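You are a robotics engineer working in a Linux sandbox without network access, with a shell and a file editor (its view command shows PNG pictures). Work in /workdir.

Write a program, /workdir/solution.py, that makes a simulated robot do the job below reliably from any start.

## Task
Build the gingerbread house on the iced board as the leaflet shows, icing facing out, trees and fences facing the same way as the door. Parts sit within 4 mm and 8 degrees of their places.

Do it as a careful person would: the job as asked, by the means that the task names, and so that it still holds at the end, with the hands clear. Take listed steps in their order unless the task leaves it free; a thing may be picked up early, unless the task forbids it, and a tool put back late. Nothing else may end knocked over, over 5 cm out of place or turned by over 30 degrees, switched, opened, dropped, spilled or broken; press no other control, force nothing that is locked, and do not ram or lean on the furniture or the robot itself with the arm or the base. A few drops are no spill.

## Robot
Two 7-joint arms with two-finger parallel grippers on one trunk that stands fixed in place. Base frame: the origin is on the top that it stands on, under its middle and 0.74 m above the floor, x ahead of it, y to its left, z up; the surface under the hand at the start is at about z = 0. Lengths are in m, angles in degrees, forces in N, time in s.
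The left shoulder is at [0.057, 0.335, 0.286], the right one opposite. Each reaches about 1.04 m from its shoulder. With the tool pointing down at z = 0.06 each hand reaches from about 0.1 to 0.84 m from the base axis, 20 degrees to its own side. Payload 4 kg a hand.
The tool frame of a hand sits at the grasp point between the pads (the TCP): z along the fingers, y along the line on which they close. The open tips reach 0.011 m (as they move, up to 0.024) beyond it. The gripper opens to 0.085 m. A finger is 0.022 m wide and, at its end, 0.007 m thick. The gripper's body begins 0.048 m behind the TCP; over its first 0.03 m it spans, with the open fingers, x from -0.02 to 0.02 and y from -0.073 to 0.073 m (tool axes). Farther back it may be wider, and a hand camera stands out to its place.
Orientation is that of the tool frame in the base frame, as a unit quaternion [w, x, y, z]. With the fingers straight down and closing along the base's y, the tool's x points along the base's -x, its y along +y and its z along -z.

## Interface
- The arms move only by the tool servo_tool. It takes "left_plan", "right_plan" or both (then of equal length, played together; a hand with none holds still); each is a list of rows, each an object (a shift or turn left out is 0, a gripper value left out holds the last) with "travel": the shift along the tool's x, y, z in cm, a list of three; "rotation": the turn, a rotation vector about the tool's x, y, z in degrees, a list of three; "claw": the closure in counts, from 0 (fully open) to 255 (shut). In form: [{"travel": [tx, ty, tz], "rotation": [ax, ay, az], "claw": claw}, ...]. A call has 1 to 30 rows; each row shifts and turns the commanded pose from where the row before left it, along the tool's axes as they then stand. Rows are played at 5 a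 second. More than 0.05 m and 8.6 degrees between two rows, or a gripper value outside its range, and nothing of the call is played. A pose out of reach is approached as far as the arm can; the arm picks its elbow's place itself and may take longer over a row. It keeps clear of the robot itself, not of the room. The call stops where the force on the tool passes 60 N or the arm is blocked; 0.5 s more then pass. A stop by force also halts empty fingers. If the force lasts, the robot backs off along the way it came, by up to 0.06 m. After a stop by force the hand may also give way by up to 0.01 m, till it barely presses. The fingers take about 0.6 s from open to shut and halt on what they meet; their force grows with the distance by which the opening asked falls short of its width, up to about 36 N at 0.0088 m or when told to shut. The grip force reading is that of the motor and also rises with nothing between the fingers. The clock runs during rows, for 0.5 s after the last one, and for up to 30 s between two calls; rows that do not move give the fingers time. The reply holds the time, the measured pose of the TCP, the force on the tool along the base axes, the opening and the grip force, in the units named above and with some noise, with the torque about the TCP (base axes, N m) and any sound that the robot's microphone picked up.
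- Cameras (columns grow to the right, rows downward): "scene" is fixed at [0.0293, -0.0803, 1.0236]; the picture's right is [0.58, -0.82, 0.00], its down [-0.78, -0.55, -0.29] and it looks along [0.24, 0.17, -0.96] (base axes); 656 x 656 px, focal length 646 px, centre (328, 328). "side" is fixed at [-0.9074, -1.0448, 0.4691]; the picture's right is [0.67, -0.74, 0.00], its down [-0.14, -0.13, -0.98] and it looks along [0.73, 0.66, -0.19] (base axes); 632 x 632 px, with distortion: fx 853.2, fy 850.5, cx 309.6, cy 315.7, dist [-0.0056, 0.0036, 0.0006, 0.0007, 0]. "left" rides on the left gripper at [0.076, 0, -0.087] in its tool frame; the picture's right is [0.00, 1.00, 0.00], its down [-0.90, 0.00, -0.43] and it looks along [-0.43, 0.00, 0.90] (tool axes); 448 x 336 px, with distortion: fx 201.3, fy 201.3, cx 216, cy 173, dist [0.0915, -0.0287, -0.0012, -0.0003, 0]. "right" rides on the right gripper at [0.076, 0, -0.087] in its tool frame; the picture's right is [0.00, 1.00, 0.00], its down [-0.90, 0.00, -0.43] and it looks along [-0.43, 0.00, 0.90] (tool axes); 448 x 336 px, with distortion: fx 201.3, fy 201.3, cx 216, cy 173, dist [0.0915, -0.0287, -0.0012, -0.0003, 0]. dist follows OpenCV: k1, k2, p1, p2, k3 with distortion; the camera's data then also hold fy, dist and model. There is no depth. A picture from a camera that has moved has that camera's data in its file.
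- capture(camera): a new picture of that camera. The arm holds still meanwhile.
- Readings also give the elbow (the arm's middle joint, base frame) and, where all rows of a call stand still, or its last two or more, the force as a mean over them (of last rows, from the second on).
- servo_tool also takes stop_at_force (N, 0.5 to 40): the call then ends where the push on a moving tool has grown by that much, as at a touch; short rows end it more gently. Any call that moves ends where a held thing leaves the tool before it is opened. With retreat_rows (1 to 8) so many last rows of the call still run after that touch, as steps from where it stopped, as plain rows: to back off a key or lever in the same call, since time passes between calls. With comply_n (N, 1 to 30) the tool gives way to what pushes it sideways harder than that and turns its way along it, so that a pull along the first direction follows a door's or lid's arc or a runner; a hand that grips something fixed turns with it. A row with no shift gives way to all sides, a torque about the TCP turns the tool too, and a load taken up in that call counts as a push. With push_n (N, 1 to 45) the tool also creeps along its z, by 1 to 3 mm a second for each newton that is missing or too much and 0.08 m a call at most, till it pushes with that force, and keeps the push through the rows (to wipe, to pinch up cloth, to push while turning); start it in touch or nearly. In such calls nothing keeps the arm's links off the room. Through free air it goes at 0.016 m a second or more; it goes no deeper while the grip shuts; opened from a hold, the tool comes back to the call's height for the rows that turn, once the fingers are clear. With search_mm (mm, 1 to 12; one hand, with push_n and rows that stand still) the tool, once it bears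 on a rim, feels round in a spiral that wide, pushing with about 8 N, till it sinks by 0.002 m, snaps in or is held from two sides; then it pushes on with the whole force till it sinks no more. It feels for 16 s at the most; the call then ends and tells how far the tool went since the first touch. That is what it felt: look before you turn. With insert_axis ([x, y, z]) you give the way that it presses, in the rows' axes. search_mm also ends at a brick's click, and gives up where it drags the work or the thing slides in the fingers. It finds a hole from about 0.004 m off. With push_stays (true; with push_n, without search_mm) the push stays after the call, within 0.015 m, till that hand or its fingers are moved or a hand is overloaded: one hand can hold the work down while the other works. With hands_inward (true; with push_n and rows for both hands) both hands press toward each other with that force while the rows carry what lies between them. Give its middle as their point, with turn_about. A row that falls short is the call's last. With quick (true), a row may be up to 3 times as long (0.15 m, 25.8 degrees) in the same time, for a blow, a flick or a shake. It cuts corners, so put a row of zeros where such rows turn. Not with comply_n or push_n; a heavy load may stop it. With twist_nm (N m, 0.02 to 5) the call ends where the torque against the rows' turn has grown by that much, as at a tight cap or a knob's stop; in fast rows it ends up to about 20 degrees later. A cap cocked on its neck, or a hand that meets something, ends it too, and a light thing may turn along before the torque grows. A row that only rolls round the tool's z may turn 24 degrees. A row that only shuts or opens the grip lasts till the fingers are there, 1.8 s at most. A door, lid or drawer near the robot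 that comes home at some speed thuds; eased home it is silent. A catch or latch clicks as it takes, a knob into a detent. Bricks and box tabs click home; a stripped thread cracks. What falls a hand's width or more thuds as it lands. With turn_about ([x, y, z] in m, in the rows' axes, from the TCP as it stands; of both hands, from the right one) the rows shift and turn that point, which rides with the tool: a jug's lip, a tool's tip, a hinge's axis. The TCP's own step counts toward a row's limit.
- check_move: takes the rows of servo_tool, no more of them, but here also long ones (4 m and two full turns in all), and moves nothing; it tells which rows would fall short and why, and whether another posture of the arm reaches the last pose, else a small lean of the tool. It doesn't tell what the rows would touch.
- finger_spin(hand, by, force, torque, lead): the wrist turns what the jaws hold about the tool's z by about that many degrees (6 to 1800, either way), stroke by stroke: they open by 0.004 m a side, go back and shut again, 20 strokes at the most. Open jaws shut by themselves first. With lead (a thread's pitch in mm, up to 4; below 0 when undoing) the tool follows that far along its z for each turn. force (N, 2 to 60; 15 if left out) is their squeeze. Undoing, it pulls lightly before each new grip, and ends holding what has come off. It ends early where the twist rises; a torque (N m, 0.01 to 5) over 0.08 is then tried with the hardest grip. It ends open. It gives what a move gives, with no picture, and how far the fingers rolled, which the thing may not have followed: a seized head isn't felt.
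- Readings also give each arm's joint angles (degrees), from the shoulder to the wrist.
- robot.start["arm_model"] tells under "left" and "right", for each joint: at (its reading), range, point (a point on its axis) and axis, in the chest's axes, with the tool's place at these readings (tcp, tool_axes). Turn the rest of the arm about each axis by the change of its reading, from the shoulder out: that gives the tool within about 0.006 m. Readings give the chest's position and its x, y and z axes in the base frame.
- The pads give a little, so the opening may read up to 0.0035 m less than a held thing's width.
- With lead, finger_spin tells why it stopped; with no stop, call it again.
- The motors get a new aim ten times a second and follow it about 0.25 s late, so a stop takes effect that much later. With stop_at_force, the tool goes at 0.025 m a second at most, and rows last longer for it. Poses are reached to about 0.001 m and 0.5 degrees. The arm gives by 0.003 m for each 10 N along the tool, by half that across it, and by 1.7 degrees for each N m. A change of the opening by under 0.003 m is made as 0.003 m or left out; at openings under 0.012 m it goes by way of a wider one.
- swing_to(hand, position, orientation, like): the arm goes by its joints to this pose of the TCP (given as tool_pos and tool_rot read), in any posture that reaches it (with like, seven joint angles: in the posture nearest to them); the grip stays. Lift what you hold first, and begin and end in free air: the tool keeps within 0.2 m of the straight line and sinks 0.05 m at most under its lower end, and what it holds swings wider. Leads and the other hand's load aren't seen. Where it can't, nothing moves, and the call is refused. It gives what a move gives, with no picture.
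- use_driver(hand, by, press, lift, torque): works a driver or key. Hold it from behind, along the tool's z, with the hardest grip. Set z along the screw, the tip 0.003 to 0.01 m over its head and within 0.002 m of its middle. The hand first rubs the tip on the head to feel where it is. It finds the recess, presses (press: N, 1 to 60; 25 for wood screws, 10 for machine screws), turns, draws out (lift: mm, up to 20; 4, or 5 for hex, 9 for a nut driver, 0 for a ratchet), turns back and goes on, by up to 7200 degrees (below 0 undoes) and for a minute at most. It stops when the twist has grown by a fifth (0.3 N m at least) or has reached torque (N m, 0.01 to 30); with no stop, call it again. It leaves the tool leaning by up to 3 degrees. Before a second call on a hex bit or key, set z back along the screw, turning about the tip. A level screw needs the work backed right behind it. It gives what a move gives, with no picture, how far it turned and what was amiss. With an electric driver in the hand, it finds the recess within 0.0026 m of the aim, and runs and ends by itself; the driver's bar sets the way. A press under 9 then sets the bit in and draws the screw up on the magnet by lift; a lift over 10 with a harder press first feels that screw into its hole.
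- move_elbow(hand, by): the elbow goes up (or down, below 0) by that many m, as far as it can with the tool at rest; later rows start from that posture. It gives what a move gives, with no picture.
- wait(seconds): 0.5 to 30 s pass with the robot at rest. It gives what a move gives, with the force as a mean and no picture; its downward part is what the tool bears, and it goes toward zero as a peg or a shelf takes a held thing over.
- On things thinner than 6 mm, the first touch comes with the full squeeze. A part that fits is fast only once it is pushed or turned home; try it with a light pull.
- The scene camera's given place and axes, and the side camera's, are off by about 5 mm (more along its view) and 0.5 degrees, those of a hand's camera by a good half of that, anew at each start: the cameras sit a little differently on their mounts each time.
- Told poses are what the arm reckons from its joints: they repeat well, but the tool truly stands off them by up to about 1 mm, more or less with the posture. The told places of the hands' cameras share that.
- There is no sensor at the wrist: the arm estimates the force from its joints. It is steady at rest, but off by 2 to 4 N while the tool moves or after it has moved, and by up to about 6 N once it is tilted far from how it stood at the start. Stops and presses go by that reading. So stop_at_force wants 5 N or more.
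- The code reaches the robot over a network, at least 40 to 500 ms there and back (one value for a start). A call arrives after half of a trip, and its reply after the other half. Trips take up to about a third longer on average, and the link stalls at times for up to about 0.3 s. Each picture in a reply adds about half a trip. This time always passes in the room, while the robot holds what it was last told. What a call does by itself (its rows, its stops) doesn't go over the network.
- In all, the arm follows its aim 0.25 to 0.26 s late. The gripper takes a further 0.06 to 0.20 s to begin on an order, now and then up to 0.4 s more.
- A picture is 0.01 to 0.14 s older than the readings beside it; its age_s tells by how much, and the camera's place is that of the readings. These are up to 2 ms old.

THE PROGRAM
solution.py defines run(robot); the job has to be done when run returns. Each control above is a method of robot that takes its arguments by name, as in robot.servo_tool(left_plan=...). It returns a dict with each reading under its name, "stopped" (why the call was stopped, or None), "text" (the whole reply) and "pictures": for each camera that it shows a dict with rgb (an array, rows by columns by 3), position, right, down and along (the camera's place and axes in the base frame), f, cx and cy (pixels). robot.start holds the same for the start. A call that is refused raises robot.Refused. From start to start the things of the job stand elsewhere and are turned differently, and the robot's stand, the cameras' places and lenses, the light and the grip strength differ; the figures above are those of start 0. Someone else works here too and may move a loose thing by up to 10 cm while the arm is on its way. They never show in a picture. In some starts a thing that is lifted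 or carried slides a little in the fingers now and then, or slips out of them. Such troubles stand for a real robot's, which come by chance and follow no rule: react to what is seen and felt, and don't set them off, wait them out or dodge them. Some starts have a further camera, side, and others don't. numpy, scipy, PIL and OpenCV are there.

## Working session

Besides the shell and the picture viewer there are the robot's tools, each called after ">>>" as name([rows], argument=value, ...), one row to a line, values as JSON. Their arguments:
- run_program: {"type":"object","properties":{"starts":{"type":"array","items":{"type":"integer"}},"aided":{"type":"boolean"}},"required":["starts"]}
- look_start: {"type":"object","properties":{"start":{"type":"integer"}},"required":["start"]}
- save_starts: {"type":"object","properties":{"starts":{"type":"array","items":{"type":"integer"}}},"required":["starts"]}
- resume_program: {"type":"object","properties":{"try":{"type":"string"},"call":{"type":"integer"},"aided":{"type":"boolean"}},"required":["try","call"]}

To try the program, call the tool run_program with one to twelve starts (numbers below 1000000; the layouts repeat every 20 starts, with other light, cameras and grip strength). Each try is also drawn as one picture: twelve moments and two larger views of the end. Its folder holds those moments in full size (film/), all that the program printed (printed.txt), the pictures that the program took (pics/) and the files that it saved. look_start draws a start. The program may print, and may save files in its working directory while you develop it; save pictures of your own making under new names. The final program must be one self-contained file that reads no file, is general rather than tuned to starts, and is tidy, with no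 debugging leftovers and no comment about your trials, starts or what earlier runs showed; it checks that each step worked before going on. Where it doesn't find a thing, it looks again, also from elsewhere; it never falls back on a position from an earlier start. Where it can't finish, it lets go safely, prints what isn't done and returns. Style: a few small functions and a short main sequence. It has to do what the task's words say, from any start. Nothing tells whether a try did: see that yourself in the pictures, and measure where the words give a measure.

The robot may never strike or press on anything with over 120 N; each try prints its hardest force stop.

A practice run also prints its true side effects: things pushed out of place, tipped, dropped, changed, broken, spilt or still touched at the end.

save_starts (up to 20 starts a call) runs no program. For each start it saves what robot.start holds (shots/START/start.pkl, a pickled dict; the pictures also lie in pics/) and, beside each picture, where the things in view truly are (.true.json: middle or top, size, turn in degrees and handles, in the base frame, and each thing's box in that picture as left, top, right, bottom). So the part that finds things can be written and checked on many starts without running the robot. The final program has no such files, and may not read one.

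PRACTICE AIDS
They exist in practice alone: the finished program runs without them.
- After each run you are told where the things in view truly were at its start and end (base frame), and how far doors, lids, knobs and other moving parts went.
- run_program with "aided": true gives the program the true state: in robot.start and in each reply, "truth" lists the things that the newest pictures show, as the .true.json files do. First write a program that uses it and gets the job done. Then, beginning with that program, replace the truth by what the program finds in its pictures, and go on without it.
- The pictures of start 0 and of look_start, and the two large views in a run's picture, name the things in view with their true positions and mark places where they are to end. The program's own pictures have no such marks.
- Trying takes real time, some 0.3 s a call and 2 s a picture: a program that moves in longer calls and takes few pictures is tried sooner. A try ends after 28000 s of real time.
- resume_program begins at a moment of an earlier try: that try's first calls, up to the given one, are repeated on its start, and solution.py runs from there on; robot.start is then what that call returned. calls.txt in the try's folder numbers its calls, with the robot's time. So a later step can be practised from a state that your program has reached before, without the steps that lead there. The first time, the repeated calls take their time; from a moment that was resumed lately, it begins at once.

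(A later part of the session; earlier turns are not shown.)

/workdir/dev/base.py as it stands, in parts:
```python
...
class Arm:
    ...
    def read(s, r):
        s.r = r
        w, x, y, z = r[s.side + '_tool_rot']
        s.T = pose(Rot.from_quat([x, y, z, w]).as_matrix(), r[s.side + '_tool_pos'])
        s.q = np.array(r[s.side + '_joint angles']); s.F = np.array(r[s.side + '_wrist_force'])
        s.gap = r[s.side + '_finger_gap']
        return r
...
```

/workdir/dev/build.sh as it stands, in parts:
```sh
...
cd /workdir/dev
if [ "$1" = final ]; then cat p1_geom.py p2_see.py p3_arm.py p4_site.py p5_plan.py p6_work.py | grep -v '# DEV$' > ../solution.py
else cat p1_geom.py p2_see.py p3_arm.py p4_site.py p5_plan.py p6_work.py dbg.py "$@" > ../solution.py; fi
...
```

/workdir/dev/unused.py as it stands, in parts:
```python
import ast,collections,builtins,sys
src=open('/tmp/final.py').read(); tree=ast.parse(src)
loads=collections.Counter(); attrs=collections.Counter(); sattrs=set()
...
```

```bash
cd /workdir; sed -n 1421,1861p solution.py
```

```text
        reach = reach_of_tips(grip.width)
        tips = [(a, b * grip.width / 2, reach) for a in (-0.011, 0.011) for b in (-1, 1)]
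        for flip, lean in product((0, 180), grip.leans):
            G = grip.pose @ turn("y", lean) @ turn("z", flip) @ shift(z=0.011 - reach)
            G = piece.pose @ shift(z=max(0, grip.floor - carry(G, tips)[:, 2].min())) @ G
            G = shift(z=max(0, 1.5 * MM - carry(G, tips)[:, 2].min())) @ G
            failed = sum(norm((G - bump)[:3, 3]) < 0.015 and abs(G[:3, 1] @ bump[:3, 1]) > 0.9 for bump in bumps)
            if G[2, 2] < -0.45:
                yield G, grip.width, grip.cost + (tilt_of(G) / 28) ** 2 + 4 * failed


def opening(width, to_take):
    """How far the fingers open to take a piece, or to let it go."""
    return min(width + (0.016 if to_take else 0.006), 0.08)


def tightness(arm, poses, q, gap, piece):
    """The cost of how near the arm comes to other things at these poses: infinite if it would touch them."""
    room, balls = arm.room, arm.outline(poses, q, gap)
    free = min(distance_from(room.fixed + room.pieces(piece), balls, False), arm.off_itself(poses, q),
               arm.off_other(poses, q, True) - 0.01)
    if min(free, distance_from([room.board], balls)) < 0.4 * MM:
        return np.inf
    return 3 * ramp(free, 0.015, 0) + min(6.0, ramp(room.off_clutter(balls), 0.01, 0).sum() / 40)


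def lift_for(room, piece, grasp, width):
    """The shift that lifts a piece free: straight up or, from under something, back along the fingers; or None."""
    skin = carry(piece.pose, piece.shape.skin)
    lowest = carry(grasp, gripper(round(opening(width, True) / MM)).skin)[:, 2].min()
    height = max(skin[:, 2].max() + 0.018 - lowest, 0.035)
    for way in [UP] if piece.shape.flat else [UP, grasp[:3, 2] / grasp[2, 2]]:
        if distance_from(room.fixed, np.insert(skin[::5] + height * way, 3, 0.004, 1)) > 0:
            return shift(*height * way)
    return None


def work_out(plan, piece):
    """Complete a plan by the moves at both ends, and add to its cost; tells whether they can be made."""
    arm, room = plan.arm, plan.arm.room
    grasp = piece.pose @ inv(plan.held)
    plan.above = lift_for(room, piece, grasp, plan.width)
    if plan.above is None:
        return False
    pick = np.array([grasp, *between(grasp, plan.above @ grasp, 2)])
    place = room.board.pose @ plan.seat @ np.array([np.eye(4), plan.way.dip[1], *plan.way.approach[::-1]]) @ inv(plan.held)
    q_pick, q_place = arm.follow(plan.q_pick, pick), arm.follow(plan.q_seat, place)
    if q_pick is None or q_place is None:
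        return False
    plan.q_pick, plan.q_entry = q_pick[-1], q_place[-1]
    plan.cost += tightness(arm, place, q_place, opening(plan.width, False), piece)
    if plan.cost < np.inf:
        plan.cost += tightness(arm, pick, q_pick, opening(plan.width, True), piece)
    return plan.cost < np.inf


def can_carry(plan, piece):
    arm, room = plan.arm, plan.arm.room
    start = plan.above @ piece.pose @ inv(plan.held)
    entry = room.board.pose @ plan.seat @ plan.way.approach[0] @ inv(plan.held)
    with room.without(piece), arm.supposing(plan.width):
        return arm.route(start, plan.q_pick, entry, plan.q_entry, Body(piece.shape, plan.held), alone=True) is not None


def plans(arms, step, piece):
    """The ways to bring a piece to its seat with one grasp, best first. A wall's iced side is left to the other hand."""
    board, rough, done = arms[0].room.board.pose, [], []
    holds = piece.shape.holds + piece.shape.makeshifts * step.aside
    tools, widths, awkward = map(np.array, zip(*grasps(piece, holds, arms[0].room.bumps)))
    held = inv(tools) @ piece.pose
    for arm in arms:
        q_pick, pick_cost = arm.kin.postures(tools)
        options = [(i, step.seat @ turn("z", a)) for i in np.flatnonzero(np.isfinite(pick_cost)) for a in step.turns]
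        options = [(i, seat) for i, seat in options if (seat @ inv(held[i]))[2, 2] < -0.25]
        if options:
            seated = np.array([board @ seat @ inv(held[i]) for i, seat in options])
            for (i, seat), tilt, q, cost in zip(options, tilt_of(seated), *arm.kin.postures(seated)):
                cost += pick_cost[i] + awkward[i] + (tilt / 45) ** 2 + abs(q - q_pick[i]).max() / 150
                cost += 1.5 * (piece.shape is WALL and (board @ seat)[1, 1] * arm.stand[0, 1] < 0)
                rough += [Plan(cost, arm, held[i], widths[i], seat, way, q_pick[i], q) for way in step.ways]
    rough = sorted((plan for plan in rough if plan.cost < 20), key=lambda plan: plan.cost)
    while rough or done:
        best = min(done, key=lambda plan: plan.cost, default=None)
        if rough and (best is None or rough[0].cost < best.cost):
            plan = rough.pop(0)
            if work_out(plan, piece):
                done.append(plan)
        else:
            done.remove(best)
            if can_carry(best, piece):
                yield best


def facing(arm, target, across):
    """Postures from which an arm's camera sees a point, those first that are near and look along a direction."""
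    q, lenses = arm.kin.repertoire
    sight = target - lenses[:, :3, 3]
    x, y, z = np.einsum("nij,ni->jn", lenses[:, :3, :3], sight)
    distance = norm(sight, axis=1)
    keep = np.flatnonzero((abs(x) < 0.65 * z) & (abs(y + 0.2 * z) < 0.32 * z) & (abs(distance - 0.27) < 0.11))
    keep = keep[np.argsort(distance[keep] / (0.3 + abs(unit(sight[keep]) @ across)) + 0.01 * arm.kin.strain(q[keep]))]
    return lenses[keep] @ inv(LENS), q[keep]


def lookouts(plan, load):
    """Poses and joint angles from which the other hand sees the load's place when poised and its height when seated.

    Those come first that leave the least doubt.
    """
    worker, watcher, room, part = plan.arm, plan.arm.other, plan.arm.room, load.shape
    poses = [room.board.pose @ plan.seat @ T for T in (plan.way.approach[0], plan.way.approach[-1], np.eye(4))]
    tools = np.array(poses) @ inv(load.pose)
    tools = np.r_[tools, [tools[2] @ shift(z=-0.04)]]
    bulk = worker.balls(tools, worker.kin.solve(tools, [plan.q_entry] * 4)[0], plan.width)
    keep_off = np.concatenate([*bulk, worker.stand, load_balls(tools[:3], load)])
    hands = [Body(gripper(round(plan.width / MM)), tool) for tool in tools]
    known = [prior_for(part, play_in_hand(load)) + insight(worker.imagine(tools[i], [hands[i]]), part, poses[i], room)
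             for i in (1, 2)]

    def doubt(tool):
        shots = [watcher.imagine(tool, [hands[i], Body(gripper(85), tool)], bulk[i, 9:-4]) for i in (1, 2)]
        total = [before + insight(shot, part, T, room) for before, shot, T in zip(known, shots, poses[1:])]
        first, last = np.sqrt(np.diagonal(inv(total), axis1=1, axis2=2))
        return norm(first * [1, 1, 1, 0.03, 0.03, 0]) + norm(last * [0, 0, 1, 0, 0.015, 0])

    def is_free(tool, q):
        balls = watcher.balls([tool], q[None], OPEN)[0, 1:]
        return ball_gap(balls, keep_off) > 0.012 and room.clearance(balls) > 0.015 and watcher.off_itself([tool], q[None]) > 0.015

    free = (found for found in zip(*facing(watcher, carry(poses[1], part.middle), tools[1][:3, 1])) if is_free(*found))
    return sorted(islice(free, 60), key=lambda found: doubt(found[0]))


def detours(arms, step, piece):
    """Steps that lay a piece down in a free place from where one grasp brings it to its seat, with their costs."""
    room, part = arms[0].room, piece.shape
    spots = [np.array([[x, y, 0.02, 0.03]]) for x in np.arange(0.14, 0.5, 0.05) for y in np.arange(-0.35, 0.36, 0.05)]
    with room.without(piece):
        spots = [s[0, :3] for s in spots if min(distance_from(room.bodies(), s, False), room.off_clutter(s)[0]) > 0.04]
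    rest = np.eye(4) if part.flat else part.rest
    rise = [inv(rest) @ up(mm) @ rest for mm in (40, 10, 5)]
    for spot in sorted(spots, key=lambda spot: norm(spot - piece.middle))[:24:2]:
        for heading in range(0, 360, 60):
            pose = shift(*spot[:2]) @ turn("z", heading) @ shift(*-carry(rest, part.middle) * [1, 1, 0]) @ rest
            aside = Step(f"{step.name} laid aside", part, inv(room.board.pose) @ pose, [Way(rise[:1], rise[1:])], aside=True)
            first = next(plans(arms, aside, piece), None)
            with room.without(piece):
                second = first and next(plans(arms, step, Body(part, pose)), None)
            if second:
                yield first.cost + second.cost, aside


# ---------------------------------------------------------------- the work

SEARCH = [(0, 0), (0, 0), (0, 1.1), (0, -1.1), (1, 0), (-1, 0), (1, 1.5), (-1, -1.5), (-1, 1.5), (1, -1.5)]
STICK_SEARCH = [(0.75 * k ** 0.5 * np.cos(2.4 * k), 0.4 * k ** 0.5 * np.sin(2.4 * k)) for k in range(32)]


def choose(site, step):
    """The loose piece that suits a step, after a close look at it."""
    seat = (site.room.board.pose @ step.seat)[:3, 3]
    for piece in sorted((p for p in site.room.loose if p.shape is step.part), key=lambda p: norm(p.middle - seat)):
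        if not piece.shape.flat:
            site.refit(piece, site.close_view(piece.middle, 0.24, 0, 12), 0.5)
            return piece
        if site.shows_door(piece) == step.door:
            return piece
    raise Trouble(f"no {step.name} is to be found")


def reach_for(site, step, piece):
    """Bring a hand over a piece in a way that suits the step, and tell that way."""
    for plan in islice(plans(site.arms, step, piece), 20):
        plan.arm.clear_the_way()
        plan.arm.fingers(opening(plan.width, True))
        if plan.arm.travel(plan.above @ piece.pose @ inv(plan.held), plan.q_pick):
            return plan
    raise Trouble(f"no hand can take the {piece.shape.name}")


def take(site, step, piece):
    """Pick a piece up in a way that suits the step, and tell that way."""
    plan = reach_for(site, step, piece)
    arm, above = plan.arm, plan.above
    site.refit(piece, arm.look(), [0, 1, 0, 0, 0, 1] if piece.shape.flat else 0.8)
    grasp = piece.pose @ inv(plan.held)
    if arm.glide(above @ grasp, grasp, stop_at_force=9):
        site.room.bumps.append(grasp)
        raise Trouble(f"the fingers met something beside the {piece.shape.name}")
    if piece.shape is LOLLIPOP:
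        arm.fingers(plan.width - (9 if plan.width < 0.03 else 3) * MM)
    else:
        arm.pinch(plan.width)
    if not arm.holding() or abs(arm.gap - plan.width) > 2 * MM:
        raise Trouble(f"the fingers missed the {piece.shape.name}")
    arm.load, arm.source = Body(piece.shape, plan.held), (piece.pose, plan.q_pick)
    site.room.loose.remove(piece)
    arm.move(above @ grasp, step=0.008)
    return plan


def let_go(arm):
    """Open the fingers a little, and for the lollipop as much more as there is room for; then draw them back."""
    piece, arm.load = Body(arm.load.shape, arm.tool @ arm.load.pose), None
    wider = [arm.gap + mm * MM for mm in (12, 10, 8) if piece.shape is LOLLIPOP]
    wider = [gap for gap in wider if distance_from(arm.room.bodies(), arm.outline([arm.tool], arm.q[None], gap)) > 0.4 * MM]
    arm.room.loose.append(piece)
    arm.fingers(max([opening(arm.gap, False), *wider]))
    depth = reach_of_tips(arm.gap) - carry(inv(arm.tool) @ piece.pose, piece.shape.skin)[:, 2].min()
    arm.move(arm.aim @ shift(z=-min(depth + 0.012, 0.06)), step=0.002 if piece.shape is LOLLIPOP else 0.012)
    return piece


def lay_down(arm, pose, q):
    """Set the load down at a pose away from the board; q: about the joint angles over it."""
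    goal = pose @ inv(arm.load.pose)
    above = shift(z=0.04) @ goal
    if not arm.travel(above, arm.kin.solve(above[None], [q])[0][0]):
        raise Trouble(f"there is no way to lay the {arm.load.shape.name} down")
    arm.glide(shift(z=0.5 * MM) @ goal, stop_at_force=6)
    let_go(arm)


def tool_for(plan, offset):
    """The tool pose that has the load at this offset from its seat."""
    return plan.arm.room.board.pose @ plan.seat @ offset @ inv(plan.arm.load.pose)


def watch(plan):
    """Bring the other hand to where it best sees the load go in."""
    watcher = plan.arm.other
    watcher.fingers(OPEN)
    for tool, q in lookouts(plan, plan.arm.load):
        if watcher.travel(tool, q):
            return


def check_load(site, plan):
    """Measure how the load sits in the hand; tells how high its foot's higher end is over the seat."""
    arm, load = plan.arm, plan.arm.load
    if not arm.holding():
        raise Trouble(f"the {load.shape.name} has slipped out")
    if load.shape.flat:
        load.pose = plan.held @ motion(twist_of(inv(plan.held) @ load.pose) * [1, 0, 1, 0, 1, 0])
    pose = site.regard(arm, Body(load.shape, arm.tool @ load.pose), play_in_hand(load))
    load.pose, offset = inv(arm.tool) @ pose, inv(site.room.board.pose @ plan.seat) @ pose
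    return carry(offset, load.shape.skin[load.shape.skin[:, 2] < MM])[:, 2].max()


def seat_load(site, plan, aside):
    """One go at bringing the load from just over its seat right down into it; tells whether it got there."""
    arm, sunk = plan.arm, plan.arm.load.shape.sunk
    poised, *dip = [tool_for(plan, aside @ T) for T in plan.way.dip]
    arm.settle(poised)
    ahead = shift(*(arm.aim - poised)[:3, 3])
    arm.glide(*[ahead @ T for T in dip], step=0.002, stop_at_force=7)
    if sunk and check_load(site, plan) > sunk - 1.8 * MM:
        return False
    for _ in range(2):
        offset = inv(site.room.board.pose @ plan.seat) @ arm.tool @ arm.load.pose
        level = motion(twist_of(offset) * [0, 0, 0, 0, -arm.load.shape.flat, 0])
        goal = tool_for(plan, shift(z=0.2 * MM - offset[2, 3]) @ offset @ level)
        arm.glide(goal @ inv(arm.tool) @ arm.aim, step=0.003, stop_at_force=7)
        if not sunk or check_load(site, plan) < 2.2 * MM:
            return True
    return False


def put(site, plan):
    """Carry the load to its seat, watched by the other hand, and leave it there; tells how it then stands."""
    arm, part = plan.arm, plan.arm.load.shape
    if not arm.travel(tool_for(plan, plan.way.approach[0]), plan.q_entry):
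        raise Trouble(f"there is no way for the {part.name}")
    watch(plan)
    check_load(site, plan)
    arm.move(*[tool_for(plan, T) for T in plan.way.approach], stop_at_force=9)
    for x, y in STICK_SEARCH if part is LOLLIPOP else SEARCH:
        check_load(site, plan)
        if seat_load(site, plan, shift(x * MM, y * MM)):
            piece = let_go(arm)
            piece.pose = site.regard(arm, piece, spread(2, 3))
            return piece
        height = (inv(site.room.board.pose @ plan.seat) @ arm.tool @ arm.load.pose)[2, 3]
        arm.move(shift(z=part.sunk + 0.009 - height) @ arm.aim, tool_for(plan, plan.way.approach[-1]), step=0.006)
    raise Trouble(f"the {part.name} does not go into its place")


def sits(site, step, piece, strictly=True):
    """Whether a piece stands in the seat of a step: strictly, with a margin for errors of measurement."""
    seats = [site.room.board.pose @ step.seat @ turn("z", a) for a in step.turns]
    offset = min((inv(seat) @ piece.pose for seat in seats), key=lambda T: apart(np.eye(4), T)[1])
    distance = norm(carry(offset, step.part.middle) - step.part.middle)
    angle = apart(np.eye(4), offset)[1]
    if step.part is LOLLIPOP:
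        angle = np.degrees(norm(carry(offset, LOLLIPOP.ball)[:2]) / LOLLIPOP.ball[2])
    if strictly:
        return distance < 3.2 * MM and angle < (2.5 if step.part is LOLLIPOP else 6)
    return distance < 4 * MM and angle < 8


def can_take(site, step, piece):
    return next(plans(site.arms, step, piece), None) is not None


def lay_aside(site, step, piece):
    """Lay a piece down where a hand can take it as the step needs it."""
    _, aside = min(islice(detours(site.arms, step, piece), 5), key=lambda found: found[0], default=(0, None))
    if not aside:
        raise Trouble(f"no hand can take the {step.part.name}")
    plan = take(site, aside, piece)
    lay_down(plan.arm, site.room.board.pose @ aside.seat, plan.q_entry)


def set_in_place(site, step, piece):
    """Bring a piece to its seat, and set it anew while it does not sit well and can be taken again."""
    for _ in range(3):
        piece = put(site, take(site, step, piece))
        if sits(site, step, piece) or not can_take(site, step, piece):
            break
    return piece


def carry_out(site, step, piece=None):
    """Do a step with this piece, or with one that suits it unless that is in its seat already."""
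    if piece is None:
        piece = choose(site, step)
        if sits(site, step, piece, strictly=False):
            return site.room.build_in(piece, step)
        if not can_take(site, step, piece):
            lay_aside(site, step, piece)
            piece = choose(site, step)
    piece = set_in_place(site, step, piece)
    if not sits(site, step, piece, strictly=False):
        raise Trouble(f"the {step.name} does not stay in its place")
    site.room.build_in(piece, step)


def clear_hands(site):
    """Put back what a hand still holds, and take both hands out of the way."""
    for arm in sorted(site.arms, key=lambda arm: arm.load is not None):
        if arm.load and arm.holding():
            arm.glide(shift(z=0.03) @ arm.aim, step=0.01)
            lay_down(arm, *arm.source)
        elif arm.load or arm.gap < 0.07:
            arm.load = None
            arm.fingers(opening(arm.gap, False))
            arm.glide(shift(z=0.05) @ arm.aim, step=0.012)
        arm.park()


def straighten(site, piece):
    """Set a leaning piece upright by closing the fingers loosely round it."""
    piece.pose = site.room.board.pose @ piece.step.seat
    plan = reach_for(site, piece.step, piece)
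    arm, above = plan.arm, plan.arm.aim
    arm.fingers(0.04)
    site.true_up([arm.look()], site.room.pieces())
    arm.move(piece.pose @ inv(plan.held), stop_at_force=6)
    for gap in (0.02, 0.013, plan.width + 1.3 * MM, 0.03):
        arm.fingers(gap)
    arm.move(above)


def leans(piece):
    return piece.shape.flat and piece.shape is not WALL and np.radians(tilt_of(piece.pose)) * piece.shape.middle[2] > 2 * MM


def put_right(site, steps):
    """Look over what these steps have built: straighten what leans, and set anew what has left its place."""
    room = site.room
    for _ in range(3):
        for step in steps:
            if not any(piece.step is step for piece in room.built):
                carry_out(site, step)
        unseen = site.look_over()
        amiss = [p for p in room.built if leans(p) or not (p.shape.flat or sits(site, p.step, p))]
        amiss = [p for p in amiss if p not in unseen and can_take(site, p.step, p)]
        if not unseen + amiss:
            return
        for piece in amiss:
            if piece.shape.flat:
                straighten(site, piece)
            else:
                room.built.remove(piece)
                room.loose.append(piece)
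                carry_out(site, piece.step, piece)
        for piece in unseen:
            find_again(site, piece)


def find_again(site, piece):
    """If a piece that is not seen in its place turns up elsewhere, bring it back."""
    room = site.room
    others = sum(other.shape is piece.shape for other in room.loose)
    room.built.remove(piece)
    site.survey(0.0)
    strays = [other for other in room.loose if other.shape is piece.shape and not overlap(other, piece)]
    if len(strays) > others:
        carry_out(site, piece.step)
    else:
        room.loose = [other for other in room.loose if not overlap(other, piece)]
        room.built.append(piece)


def attempt(site, name, action, *arguments):
    """Do something, looking round anew after each trouble; tells whether it is done."""
    for offset in (0.0, 0.03, -0.03, 0.015, -0.015, 0.045):
        try:
            if not site.surveyed:
                site.first_survey(offset)
            elif not site.up_to_date:
                clear_hands(site)
                site.survey(offset)
            site.up_to_date = True
            action(site, *arguments)
            return True
        except (Trouble, site.robot.Refused) as trouble:
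            print(f"{name}: {trouble}")
            site.up_to_date = False
    return False


def build(site, steps):
    for done, step in enumerate(steps):
        if step.name == "left roof slab":
            attempt(site, "gables", put_right, steps[:done])
        if not attempt(site, step.name, carry_out, step):
            return
    attempt(site, "house", put_right, steps)


def run(robot):
    site, steps = Site(robot), leaflet_steps()
    try:
        build(site, steps)
        clear_hands(site)
    except (Trouble, robot.Refused) as trouble:
        print(trouble)
    done = [piece.step for piece in site.room.built if sits(site, piece.step, piece, strictly=False)]
    undone = [step.name for step in steps if step not in done]
    print("Not done: " + ", ".join(undone) if undone else "The house is built.")
```

```bash
cd /workdir/dev; grep -n -B2 -A2 'return shot$' p3_arm.py p4_site.py | head -50; cat > strip.py <<'EOF'
import re
text = "".join(open(f).read() for f in "p1_geom.py p2_see.py p3_arm.py p4_site.py p5_plan.py p6_work.py".split())
text = "".join(line for line in text.splitlines(True) if not line.rstrip().endswith("# DEV"))
text = re.sub(r"shot = (Shot\(.*\))\n\s+return shot\n", r"return \1\n", text)
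open("../solution.py", "w").write(text)
open("/tmp/final.py", "w").write(text)
EOF
sed -i "s|^if \[ \"\$1\" = final \]; then .*|if [ \"\$1\" = final ]; then python strip.py|" build.sh; cat build.sh; ./build.sh final; python unused.py; grep -n 'return Shot' ../solution.py; cp ../solution.py /workdir/dev/final_v1.py
```

```text
p3_arm.py-321-        shot = Shot(data, self.camera, [self.hand(), self.other.hand()], np.r_[self.bulk()[:15], self.other.bulk()[:-4]])
p3_arm.py-322-        keep(shot, self.side)  # DEV
p3_arm.py:323:        return shot
p3_arm.py-324-
p3_arm.py-325-    def imagine(self, tool, hands, balls=np.zeros((0, 4))):
--
p3_arm.py-327-        shot = Shot(self.robot.start["pictures"][self.side], self.camera, hands, balls)
p3_arm.py-328-        shot.told = tool @ LENS
p3_arm.py:329:        return shot
p3_arm.py-330-
p3_arm.py-331-    def follow(self, q, poses):
--
p4_site.py-39-        shot = Shot(data, self.camera, [], np.concatenate([arm.bulk() for arm in self.arms]) * [1, 1, 1, 1.15])
p4_site.py-40-        keep(shot, "scene")  # DEV
p4_site.py:41:        return shot
p4_site.py-42-
p4_site.py-43-    def find_board(self, shots, sigma):
--
p4_site.py-161-            shot = arm.clear_the_way() and arm.view(target, *direction)
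p4_site.py-162-            if shot:
p4_site.py:163:                return shot
p4_site.py-164-        raise Trouble("no hand can get a close look")
p4_site.py-165-
#!/bin/bash
cd /workdir/dev
if [ "$1" = final ]; then python strip.py
else cat p1_geom.py p2_see.py p3_arm.py p4_site.py p5_plan.py p6_work.py dbg.py "$@" > ../solution.py; fi
python -c "exec(open('../solution.py').read())" && wc -l ../solution.py; python -m pyflakes ../solution.py 2>/dev/null | head
1859 ../solution.py
unused def run
unused local rim eye
attrs set, never read []
undefined []
1859 lines; over 130: 0 over 120: 31 max 130
1015:        return Shot(data, self.camera, [self.hand(), self.other.hand()], np.r_[self.bulk()[:15], self.other.bulk()[:-4]])
1165:        return Shot(data, self.camera, [], np.concatenate([arm.bulk() for arm in self.arms]) * [1, 1, 1, 1.15])
```

>>> run_program(starts=[81,83,85,87,90,92,94,99])

```text
start 81: the program ran to its end; ended at 1331 s after 676 calls; force stops 0; side effects: none; picture: runs/042_start81/film.png
truly, at the start (base frame, m): iced board middle [0.239, -0.138, 0.009], turned -88.0 degrees; door gable middle [0.371, 0.052, 0.059], turned -94.0 degrees; window gable middle [0.381, 0.192, 0.059], turned -94.0 degrees; gingerbread wall middle [0.321, 0.196, 0.038], turned -94.0 degrees; biscuit tree middle [0.289, -0.318, 0.041], turned -85.0 degrees; biscuit fence middle [0.232, -0.352, 0.025], turned -85.0 degrees; gingerbread wall middle [0.311, 0.056, 0.038], turned -94.0 degrees; biscuit tree middle [0.296, -0.394, 0.041], turned -85.0 degrees; biscuit fence middle [0.241, -0.451, 0.025], turned -85.0 degrees; red lollipop middle [0.393, -0.328, 0.008], turned -68.0 degrees; roof slab middle [0.056, 0.182, 0.012], turned -15.0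 degrees; roof slab middle [0.184, 0.031, 0.012], turned -77.0 degrees; biscuit chimney middle [0.404, -0.4, 0.019], turned -86.0 degrees; gingerbread leaflet middle [0.529, -0.13, 0.133], turned -90.0 degrees; biscuit rack middle [0.267, -0.399, 0.009], turned -85.0 degrees; chilled dough log middle [0.315, -0.55, 0.04], turned -90.0 degrees
truly, at the end (base frame, m): iced board middle [0.239, -0.138, 0.009], turned -88.0 degrees; door gable middle [0.228, -0.137, 0.059], turned -88.0 degrees; window gable middle [0.319, -0.136, 0.059], turned 92.0 degrees; gingerbread wall middle [0.275, -0.178, 0.038], turned 2.0 degrees; biscuit tree middle [0.185, -0.074, 0.041], turned -88.0 degrees; biscuit fence middle [0.143, -0.088, 0.025], turned -88.0 degrees; gingerbread wall middle [0.272, -0.095, 0.038], turned -178.0 degrees; biscuit tree middle [0.189, -0.205, 0.041], turned -88.0 degrees; biscuit fence middle [0.146, -0.192, 0.025], turned -88.0 degrees; red lollipop middle [0.187, -0.165, 0.04], turned 46.0 degrees; roof slab middle [0.275, -0.171, 0.098], turned 91.0 degrees; roof slab middle [0.272, -0.102, 0.098], turned -89.0 degrees; biscuit chimney middle [0.273, -0.137, 0.128], turned -89.0 degrees; piston rod middle [0.175, -0.64, 0.05], turned -90.0 degrees; star disc middle [0.175, -0.568, 0.033], turned -90.0 degrees; clear barrel middle [0.315, -0.64, 0.05], turned -90.0 degrees
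The house is built.

start 83: the program ran to its end; ended at 1533 s after 742 calls; force stops 0; side effects: none; picture: runs/042_start83/film.png
truly, at the start (base frame, m): iced board middle [0.357, -0.027, 0.009], turned -92.0 degrees; door gable middle [0.468, 0.205, 0.059], turned -95.0 degrees; window gable middle [0.48, 0.344, 0.059], turned -95.0 degrees; gingerbread wall middle [0.42, 0.35, 0.038], turned -95.0 degrees; biscuit tree middle [0.415, -0.182, 0.041], turned -90.0 degrees; biscuit fence middle [0.355, -0.21, 0.025], turned -90.0 degrees; gingerbread wall middle [0.409, 0.21, 0.038], turned -95.0 degrees; biscuit tree middle [0.415, -0.258, 0.041], turned -90.0 degrees; biscuit fence middle [0.355, -0.31, 0.025], turned -90.0 degrees; red lollipop middle [0.542, -0.375, 0.008], turned -109.0 degrees; roof slab middle [0.24, 0.293, 0.012], turned 66.0 degrees; roof slab middle [0.265, 0.158, 0.012], turned -57.0 degrees; biscuit chimney middle [0.23, -0.242, 0.019], turned -150.0 degrees; biscuit rack middle [0.385, -0.26, 0.009], turned -90.0 degrees; gingerbread leaflet middle [0.629, -0.03, 0.133], turned -90.0 degrees; biscuit rack middle [0.444, 0.277, 0.009], turned -95.0 degrees
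truly, at the end (base frame, m): iced board middle [0.357, -0.027, 0.009], turned -92.0 degrees; door gable middle [0.346, -0.027, 0.059], turned -92.0 degrees; window gable middle [0.437, -0.031, 0.059], turned 88.0 degrees; gingerbread wall middle [0.391, -0.07, 0.038], turned -2.0 degrees; biscuit tree middle [0.308, 0.041, 0.041], turned -92.0 degrees; biscuit fence middle [0.265, 0.029, 0.025], turned -92.0 degrees; gingerbread wall middle [0.393, 0.013, 0.038], turned 178.0 degrees; biscuit tree middle [0.302, -0.092, 0.041], turned -92.0 degrees; biscuit fence middle [0.26, -0.075, 0.025], turned -92.0 degrees; red lollipop middle [0.303, -0.052, 0.04], turned 72.0 degrees; roof slab middle [0.391, -0.063, 0.098], turned 87.0 degrees; roof slab middle [0.393, 0.006, 0.098], turned -93.0 degrees; biscuit chimney middle [0.392, -0.029, 0.128], turned -93.0 degrees; piston rod middle [0.275, -0.54, 0.05], turned -90.0 degrees; star disc middle [0.275, -0.468, 0.033], turned -90.0 degrees; parts holder middle [0.275, -0.5, 0.016], turned -90.0 degrees
chimney: the chimney is not where it was
The house is built.

start 85: the program ran to its end; ended at 1264 s after 661 calls; force stops 0; side effects: none; picture: runs/042_start85/film.png
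truly, at the start (base frame, m): iced board middle [0.365, -0.03, 0.009], turned -90.0 degrees; door gable middle [0.462, 0.175, 0.059], turned -92.0 degrees; window gable middle [0.467, 0.315, 0.059], turned -92.0 degrees; gingerbread wall middle [0.407, 0.317, 0.038], turned -92.0 degrees; biscuit tree middle [0.34, -0.177, 0.041], turned -59.0 degrees; biscuit fence middle [0.303, -0.232, 0.025], turned -59.0 degrees; gingerbread wall middle [0.402, 0.177, 0.038], turned -92.0 degrees; biscuit tree middle [0.379, -0.242, 0.041], turned -59.0 degrees; biscuit fence middle [0.355, -0.318, 0.025], turned -59.0 degrees; red lollipop middle [0.488, -0.24, 0.008], turned -14.0 degrees; roof slab middle [0.142, 0.198, 0.012], turned 145.0 degrees; roof slab middle [0.284, 0.14, 0.012], turned -91.0 degrees; biscuit chimney middle [0.196, -0.148, 0.019], turned -137.0 degrees; gingerbread leaflet middle [0.629, -0.03, 0.133], turned -90.0 degrees; biscuit rack middle [0.354, -0.26, 0.009], turned -59.0 degrees; biscuit rack middle [0.435, 0.246, 0.009], turned -92.0 degrees
truly, at the end (base frame, m): iced board middle [0.365, -0.03, 0.009], turned -90.0 degrees; door gable middle [0.354, -0.03, 0.059], turned -90.0 degrees; window gable middle [0.445, -0.03, 0.059], turned 90.0 degrees; gingerbread wall middle [0.401, -0.072, 0.038], turned 1.0 degrees; biscuit tree middle [0.313, 0.036, 0.041], turned -90.0 degrees; biscuit fence middle [0.27, 0.022, 0.025], turned -90.0 degrees; gingerbread wall middle [0.4, 0.012, 0.038], turned -180.0 degrees; biscuit tree middle [0.313, -0.096, 0.041], turned -90.0 degrees; biscuit fence middle [0.271, -0.082, 0.025], turned -90.0 degrees; red lollipop middle [0.313, -0.057, 0.04], turned 60.0 degrees; roof slab middle [0.4,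 -0.064, 0.098], turned -90.0 degrees; roof slab middle [0.4, 0.004, 0.098], turned -90.0 degrees; biscuit chimney middle [0.4, -0.03, 0.128], turned -90.0 degrees; piston rod middle [0.275, -0.54, 0.05], turned -90.0 degrees; star disc middle [0.275, -0.468, 0.033], turned -90.0 degrees; parts holder middle [0.275, -0.5, 0.016], turned -90.0 degrees
The house is built.

start 87: the program ran to its end; ended at 1598 s after 1051 calls; force stops 0; side effects: none; picture: runs/042_start87/film.png
truly, at the start (base frame, m): iced board middle [0.35, 0.03, 0.009], turned -88.0 degrees; door gable middle [0.371, 0.221, 0.059], turned -101.0 degrees; window gable middle [0.399, 0.358, 0.059], turned -101.0 degrees; gingerbread wall middle [0.34, 0.37, 0.038], turned -101.0 degrees; biscuit tree middle [0.389, -0.113, 0.041], turned -84.0 degrees; biscuit fence middle [0.332, -0.147, 0.025], turned -84.0 degrees; gingerbread wall middle [0.313, 0.232, 0.038], turned -101.0 degrees; biscuit tree middle [0.397, -0.188, 0.041], turned -84.0 degrees; biscuit fence middle [0.343, -0.247, 0.025], turned -84.0 degrees; red lollipop middle [0.111, -0.09, 0.008], turned 142.0 degrees; roof slab middle [0.198, 0.38, 0.012], turned -83.0 degrees; roof slab middle [0.062, 0.119, 0.012], turned 96.0 degrees; biscuit chimney middle [0.143, -0.237, 0.019], turned -171.0 degrees; gingerbread leaflet middle [0.579, 0.066, 0.133], turned -91.0 degrees; biscuit rack middle [0.356, 0.295, 0.009], turned -101.0 degrees; biscuit rack middle [0.368, -0.194, 0.009], turned -84.0 degrees
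truly, at the end (base frame, m): iced board middle [0.35, 0.029, 0.009], turned -88.0 degrees; door gable middle [0.34, 0.029, 0.059], turned -88.0 degrees; window gable middle [0.43, 0.031, 0.059], turned 92.0 degrees; gingerbread wall middle [0.386, -0.011, 0.038], turned 2.0 degrees; biscuit tree middle [0.296, 0.093, 0.041], turned -88.0 degrees; biscuit fence middle [0.254, 0.078, 0.025], turned -88.0 degrees; gingerbread wall middle [0.384, 0.072, 0.038], turned -178.0 degrees; biscuit tree middle [0.3, -0.038, 0.041], turned -88.0 degrees; biscuit fence middle [0.258, -0.025, 0.025], turned -88.0 degrees; red lollipop middle [0.299, 0.002, 0.04], turned 63.0 degrees; roof slab middle [0.385, -0.004, 0.098], turned 92.0 degrees; roof slab middle [0.383, 0.064, 0.098], turned -88.0 degrees; biscuit chimney middle [0.386, 0.03, 0.128], turned -88.0 degrees; piston rod middle [0.225, -0.49, 0.05], turned -90.0 degrees; press foot middle [0.315, -0.62, 0.013], turned -90.0 degrees; white piston middle [0.225, -0.73, 0.014], turned -90.0 degrees
lollipop: the lollipop does not go into its place
The house is built.

start 90: the program ran to its end; ended at 1195 s after 620 calls; force stops 0; side effects: none; picture: runs/042_start90/film.png
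truly, at the start (base frame, m): iced board middle [0.404, 0.02, 0.009], turned -90.0 degrees; door gable middle [0.453, 0.205, 0.059], turned -91.0 degrees; window gable middle [0.456, 0.345, 0.059], turned -91.0 degrees; gingerbread wall middle [0.396, 0.347, 0.038], turned -91.0 degrees; biscuit tree middle [0.405, -0.136, 0.041], turned -104.0 degrees; biscuit fence middle [0.34, -0.148, 0.025], turned -104.0 degrees; gingerbread wall middle [0.393, 0.207, 0.038], turned -91.0 degrees; biscuit tree middle [0.386, -0.209, 0.041], turned -104.0 degrees; biscuit fence middle [0.315, -0.245, 0.025], turned -104.0 degrees; red lollipop middle [0.349, -0.359, 0.008], turned -11.0 degrees; roof slab middle [0.226, 0.352, 0.012], turned -136.0 degrees; roof slab middle [0.134, 0.179, 0.012], turned -106.0 degrees; biscuit chimney middle [0.475, -0.339, 0.019], turned 5.0 degrees; chilled dough log middle [0.415, -0.4, 0.04], turned -90.0 degrees; biscuit rack middle [0.357, -0.204, 0.009], turned -104.0 degrees; clear barrel middle [0.415, -0.49, 0.05], turned -90.0 degrees
truly, at the end (base frame, m): iced board middle [0.404, 0.02, 0.009], turned -90.0 degrees; door gable middle [0.394, 0.019, 0.059], turned -90.0 degrees; window gable middle [0.484, 0.019, 0.059], turned 90.0 degrees; gingerbread wall middle [0.439, -0.021, 0.038], turned 0.0 degrees; biscuit tree middle [0.405, -0.136, 0.041], turned -104.0 degrees; biscuit fence middle [0.34, -0.148, 0.025], turned -104.0 degrees; gingerbread wall middle [0.439, 0.062, 0.038], turned -180.0 degrees; biscuit tree middle [0.386, -0.209, 0.041], turned -104.0 degrees; biscuit fence middle [0.315, -0.245, 0.025], turned -104.0 degrees; red lollipop middle [0.349, -0.359, 0.008], turned -11.0 degrees; roof slab middle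 [0.44, 0.054, 0.098], turned 90.0 degrees; roof slab middle [0.436, 0.121, 0.03], turned 88.0 degrees; biscuit chimney middle [0.475, -0.339, 0.019], turned 5.0 degrees; piston rod middle [0.275, -0.49, 0.05], turned -90.0 degrees; white piston middle [0.275, -0.73, 0.014], turned -90.0 degrees; press foot middle [0.365, -0.62, 0.013], turned -90.0 degrees
left roof slab: the roof slab is not to be seen where it should be
right roof slab: no right roof slab is to be found
right roof slab: no right roof slab is to be found
right roof slab: no right roof slab is to be found
right roof slab: no right roof slab is to be found
right roof slab: no right roof slab is to be found
right roof slab: no right roof slab is to be found
Not done: right roof slab, chimney, left tree, right tree, lollipop, left fence, right fence

start 92: the program ran to its end; ended at 1300 s after 671 calls; force stops 0; side effects: none; picture: runs/042_start92/film.png
truly, at the start (base frame, m): iced board middle [0.29, 0.116, 0.009], turned -85.0 degrees; door gable middle [0.41, 0.31, 0.059], turned -90.0 degrees; window gable middle [0.41, 0.45, 0.059], turned -90.0 degrees; gingerbread wall middle [0.35, 0.45, 0.038], turned -90.0 degrees; biscuit tree middle [0.295, -0.061, 0.041], turned -100.0 degrees; biscuit fence middle [0.231, -0.079, 0.025], turned -100.0 degrees; gingerbread wall middle [0.35, 0.31, 0.038], turned -90.0 degrees; biscuit tree middle [0.282, -0.136, 0.041], turned -100.0 degrees; biscuit fence middle [0.214, -0.177, 0.025], turned -100.0 degrees; red lollipop middle [0.091, -0.003, 0.008], turned -165.0 degrees; roof slab middle [0.083, 0.474, 0.012], turned 154.0 degrees; roof slab middle [0.251, 0.278, 0.012], turned -85.0 degrees; biscuit chimney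 middle [0.137, -0.137, 0.019], turned 9.0 degrees; gingerbread leaflet middle [0.553, 0.067, 0.133], turned -90.0 degrees; biscuit rack middle [0.38, 0.38, 0.009], turned -90.0 degrees; biscuit rack middle [0.252, -0.133, 0.009], turned -100.0 degrees
truly, at the end (base frame, m): iced board middle [0.29, 0.116, 0.009], turned -85.0 degrees; door gable middle [0.28, 0.115, 0.059], turned -85.0 degrees; window gable middle [0.37, 0.123, 0.059], turned 95.0 degrees; gingerbread wall middle [0.329, 0.078, 0.038], turned 5.0 degrees; biscuit tree middle [0.232, 0.177, 0.041], turned -85.0 degrees; biscuit fence middle [0.192, 0.16, 0.025], turned -85.0 degrees; gingerbread wall middle [0.321, 0.161, 0.038], turned -175.0 degrees; biscuit tree middle [0.244, 0.046, 0.041], turned -85.0 degrees; biscuit fence middle [0.201, 0.057, 0.025], turned -85.0 degrees; red lollipop middle [0.24, 0.086, 0.04], turned 65.0 degrees; roof slab middle [0.328, 0.085, 0.098], turned -85.0 degrees; roof slab middle [0.321, 0.153, 0.098], turned -85.0 degrees; biscuit chimney middle [0.326, 0.119, 0.128], turned 95.0 degrees; white piston middle [0.225, -0.63, 0.014], turned -90.0 degrees; press foot middle [0.315, -0.52, 0.013], turned -90.0 degrees; piston rod middle [0.225, -0.39, 0.05], turned -90.0 degrees
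The house is built.

start 94: the program ran to its end; ended at 1373 s after 675 calls; force stops 0; side effects: none; picture: runs/042_start94/film.png
truly, at the start (base frame, m): iced board middle [0.326, 0.03, 0.009], turned -91.0 degrees; door gable middle [0.429, 0.234, 0.059], turned -86.0 degrees; window gable middle [0.418, 0.374, 0.059], turned -86.0 degrees; gingerbread wall middle [0.358, 0.369, 0.038], turned -86.0 degrees; biscuit tree middle [0.359, -0.165, 0.041], turned -91.0 degrees; biscuit fence middle [0.298, -0.193, 0.025], turned -91.0 degrees; gingerbread wall middle [0.369, 0.23, 0.038], turned -86.0 degrees; biscuit tree middle [0.358, -0.241, 0.041], turned -91.0 degrees; biscuit fence middle [0.297, -0.293, 0.025], turned -91.0 degrees; red lollipop middle [0.101, -0.151, 0.008], turned -95.0 degrees; roof slab middle [0.215, 0.366, 0.012], turned -98.0 degrees; roof slab middle [0.154, 0.215, 0.012], turned -84.0 degrees; biscuit chimney middle [0.12, 0.089, 0.019], turned 106.0 degrees; gingerbread leaflet middle [0.577, -0.068, 0.133], turned -91.0 degrees; biscuit rack middle [0.328, -0.243, 0.009], turned -91.0 degrees; biscuit rack middle [0.393, 0.302, 0.009], turned -86.0 degrees
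truly, at the end (base frame, m): iced board middle [0.326, 0.029, 0.009], turned -91.0 degrees; door gable middle [0.316, 0.03, 0.059], turned -91.0 degrees; window gable middle [0.406, 0.027, 0.059], turned 88.0 degrees; gingerbread wall middle [0.36, -0.014, 0.038], turned -1.0 degrees; biscuit tree middle [0.275, 0.096, 0.041], turned -91.0 degrees; biscuit fence middle [0.233, 0.083, 0.025], turned -91.0 degrees; gingerbread wall middle [0.363, 0.07, 0.038], turned 179.0 degrees; biscuit tree middle [0.272, -0.036, 0.041], turned -91.0 degrees; biscuit fence middle [0.23, -0.02, 0.025], turned -91.0 degrees; red lollipop middle [0.273, 0.004, 0.04], turned 60.0 degrees; roof slab middle [0.36, -0.006, 0.098], turned 88.0 degrees; roof slab middle [0.362, 0.062, 0.098], turned 88.0 degrees; biscuit chimney middle [0.362, 0.028, 0.128], turned 88.0 degrees; piston rod middle [0.225, -0.49, 0.05], turned -90.0 degrees; press foot middle [0.315, -0.62, 0.013], turned -90.0 degrees; white piston middle [0.225, -0.73, 0.014], turned -90.0 degrees
The house is built.

start 99: the program ran to its end; ended at 1231 s after 665 calls; force stops 0; side effects: none; picture: runs/042_start99/film.png
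truly, at the start (base frame, m): iced board middle [0.399, -0.038, 0.009], turned -89.0 degrees; door gable middle [0.455, 0.176, 0.059], turned -98.0 degrees; window gable middle [0.474, 0.315, 0.059], turned -98.0 degrees; gingerbread wall middle [0.415, 0.323, 0.038], turned -98.0 degrees; biscuit tree middle [0.415, -0.182, 0.041], turned -90.0 degrees; biscuit fence middle [0.355, -0.21, 0.025], turned -90.0 degrees; gingerbread wall middle [0.395, 0.185, 0.038], turned -98.0 degrees; biscuit tree middle [0.415, -0.258, 0.041], turned -90.0 degrees; biscuit fence middle [0.355, -0.31, 0.025], turned -90.0 degrees; red lollipop middle [0.236, -0.383, 0.008], turned 136.0 degrees; roof slab middle [0.28, 0.329, 0.012], turned 100.0 degrees; roof slab middle [0.274, 0.128, 0.012], turned -71.0 degrees; biscuit chimney middle [0.17, -0.195, 0.019], turned -98.0 degrees; biscuit rack middle [0.385, -0.26, 0.009], turned -90.0 degrees; biscuit rack middle [0.435, 0.25, 0.009], turned -98.0 degrees; gingerbread leaflet middle [0.629, -0.03, 0.133], turned -90.0 degrees
truly, at the end (base frame, m): iced board middle [0.399, -0.038, 0.009], turned -89.0 degrees; door gable middle [0.389, -0.038, 0.059], turned -89.0 degrees; window gable middle [0.479, -0.037, 0.059], turned 91.0 degrees; gingerbread wall middle [0.435, -0.079, 0.038], turned 1.0 degrees; biscuit tree middle [0.346, 0.027, 0.041], turned -89.0 degrees; biscuit fence middle [0.304, 0.013, 0.025], turned -89.0 degrees; gingerbread wall middle [0.433, 0.004, 0.038], turned -179.0 degrees; biscuit tree middle [0.348, -0.105, 0.041], turned -89.0 degrees; biscuit fence middle [0.306, -0.091, 0.025], turned -89.0 degrees; red lollipop middle [0.347, -0.065, 0.04], turned 61.0 degrees; roof slab middle [0.435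, -0.072, 0.098], turned -89.0 degrees; roof slab middle [0.434, -0.003, 0.098], turned -89.0 degrees; biscuit chimney middle [0.434, -0.038, 0.128], turned -89.0 degrees; piston rod middle [0.275, -0.54, 0.05], turned -90.0 degrees; star disc middle [0.275, -0.468, 0.033], turned -90.0 degrees; parts holder middle [0.275, -0.5, 0.016], turned -90.0 degrees
The house is built.
```

View /workdir/runs/042_start90/film.png

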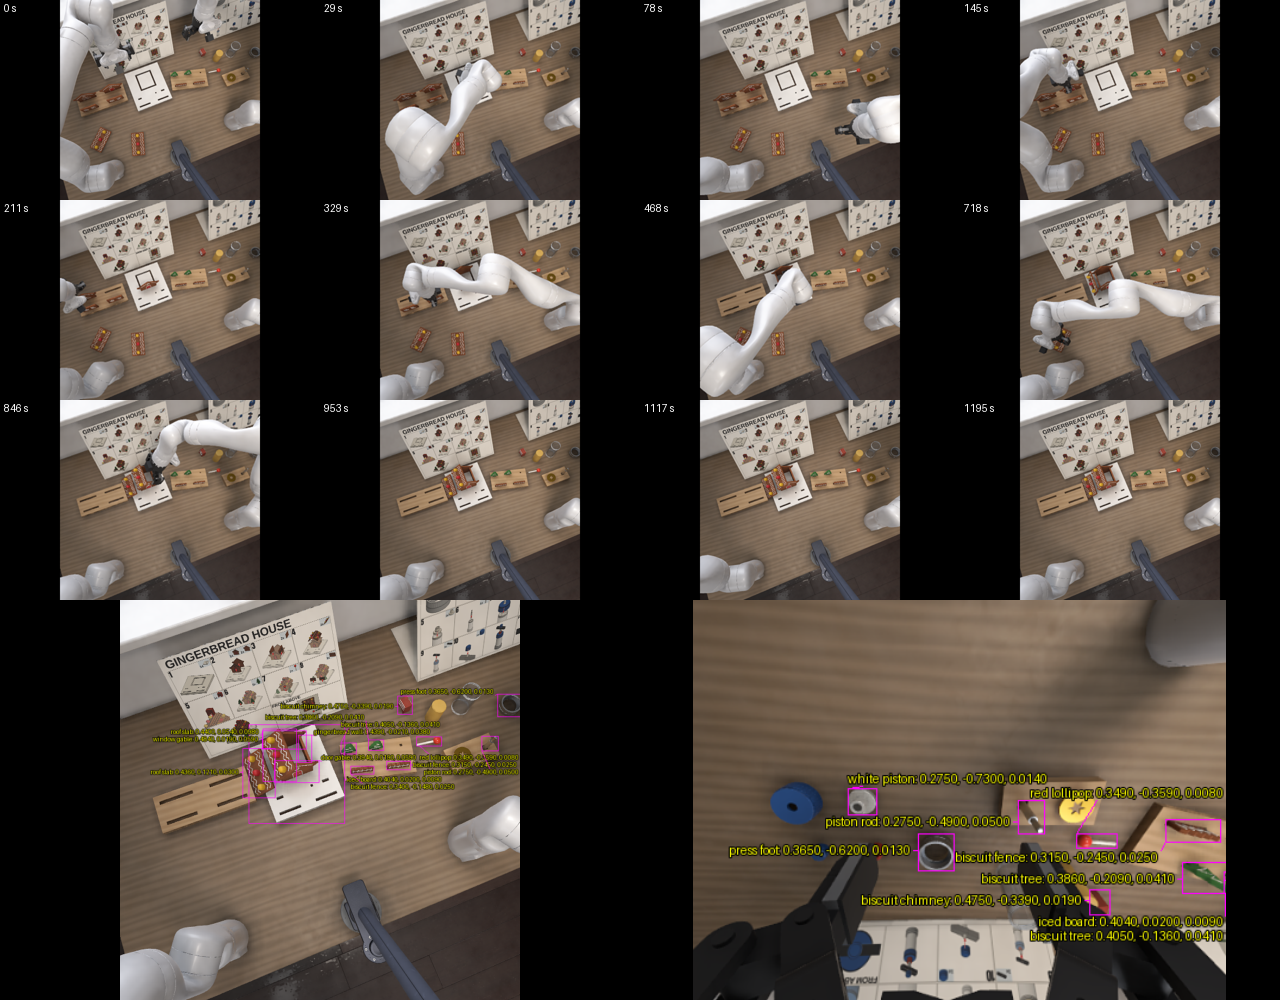

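```bash
cd /workdir/runs/042_start90; ls; ls pics | wc -l; head -3 calls.txt | cut -c1-200; grep -n "" calls.txt | sed -n 230,330p | cut -c1-170
```

```text
calls.txt
film
film.png
pics
printed.txt
solution.py
358
1 1.8 s capture
2 3.2 s servo_tool
3 4.6 s servo_tool
230:230 452.2 s swing_to
231:231 453.7 s servo_tool
232:232 457.0 s swing_to
233:233 457.1 s capture
234:234 468.1 s swing_to
235:235 468.2 s capture
236:236 472.1 s swing_to
237:237 475.7 s swing_to
238:238 478.7 s swing_to
239:239 481.2 s swing_to
240:240 481.4 s capture
241:241 485.2 s swing_to
242:242 487.6 s swing_to
243:243 491.2 s swing_to
244:244 494.2 s swing_to
245:245 495.0 s servo_tool
246:246 495.2 s capture
247:247 498.2 s servo_tool
248:248 501.5 s swing_to
249:249 504.5 s swing_to
250:250 505.5 s servo_tool
251:251 510.2 s swing_to
252:252 514.8 s swing_to
253:253 519.0 s swing_to
254:254 520.6 s servo_tool
255:255 520.8 s capture
256:256 523.2 s servo_tool
257:257 524.2 s servo_tool
258:258 525.2 s servo_tool
259:259 526.3 s servo_tool
260:260 527.3 s servo_tool
261:261 528.4 s servo_tool
262:262 529.4 s servo_tool
263:263 530.5 s servo_tool
264:264 531.5 s servo_tool
265:265 532.5 s servo_tool
266:266 533.6 s servo_tool
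267:267 534.6 s servo_tool
268:268 535.8 s servo_tool
269:269 536.9 s servo_tool
270:270 537.9 s servo_tool
271:271 538.9 s servo_tool
272:272 540.0 s servo_tool
273:273 541.0 s servo_tool
274:274 542.0 s servo_tool
275:275 543.1 s servo_tool
276:276 544.1 s servo_tool
277:277 545.1 s servo_tool
278:278 546.2 s servo_tool
279:279 547.2 s servo_tool
280:280 548.9 s servo_tool
281:281 551.2 s servo_tool
282:282 559.3 s swing_to
283:283 560.9 s servo_tool
284:284 562.4 s servo_tool
285:285 567.5 s servo_tool
286:286 570.5 s swing_to
287:287 573.5 s swing_to
288:288 574.9 s servo_tool
289:289 575.0 s capture
290:290 575.2 s capture
291:291 577.2 s servo_tool
292:292 577.3 s capture
293:293 577.5 s capture
294:294 578.6 s servo_tool
295:295 579.4 s servo_tool
296:296 580.3 s servo_tool
297:297 581.1 s servo_tool
298:298 582.1 s servo_tool
299:299 583.2 s servo_tool
300:300 584.6 s servo_tool
301:301 586.0 s servo_tool
302:302 586.1 s capture
303:303 586.3 s capture
304:304 589.6 s servo_tool
305:305 592.7 s swing_to
306:306 595.8 s swing_to
307:307 597.0 s servo_tool
308:308 599.9 s servo_tool
309:309 603.6 s swing_to
310:310 607.3 s swing_to
311:311 608.5 s servo_tool
312:312 613.9 s swing_to
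313:313 618.7 s swing_to
314:314 618.8 s capture
315:315 620.0 s servo_tool
316:316 622.8 s swing_to
317:317 623.6 s servo_tool
318:318 623.8 s capture
319:319 625.5 s swing_to
320:320 625.7 s capture
321:321 628.7 s swing_to
322:322 628.8 s capture
323:323 632.6 s swing_to
324:324 632.8 s capture
325:325 635.8 s swing_to
326:326 635.9 s capture
327:327 638.4 s swing_to
328:328 638.5 s capture
329:329 642.8 s swing_to
330:330 648.2 s swing_to
```

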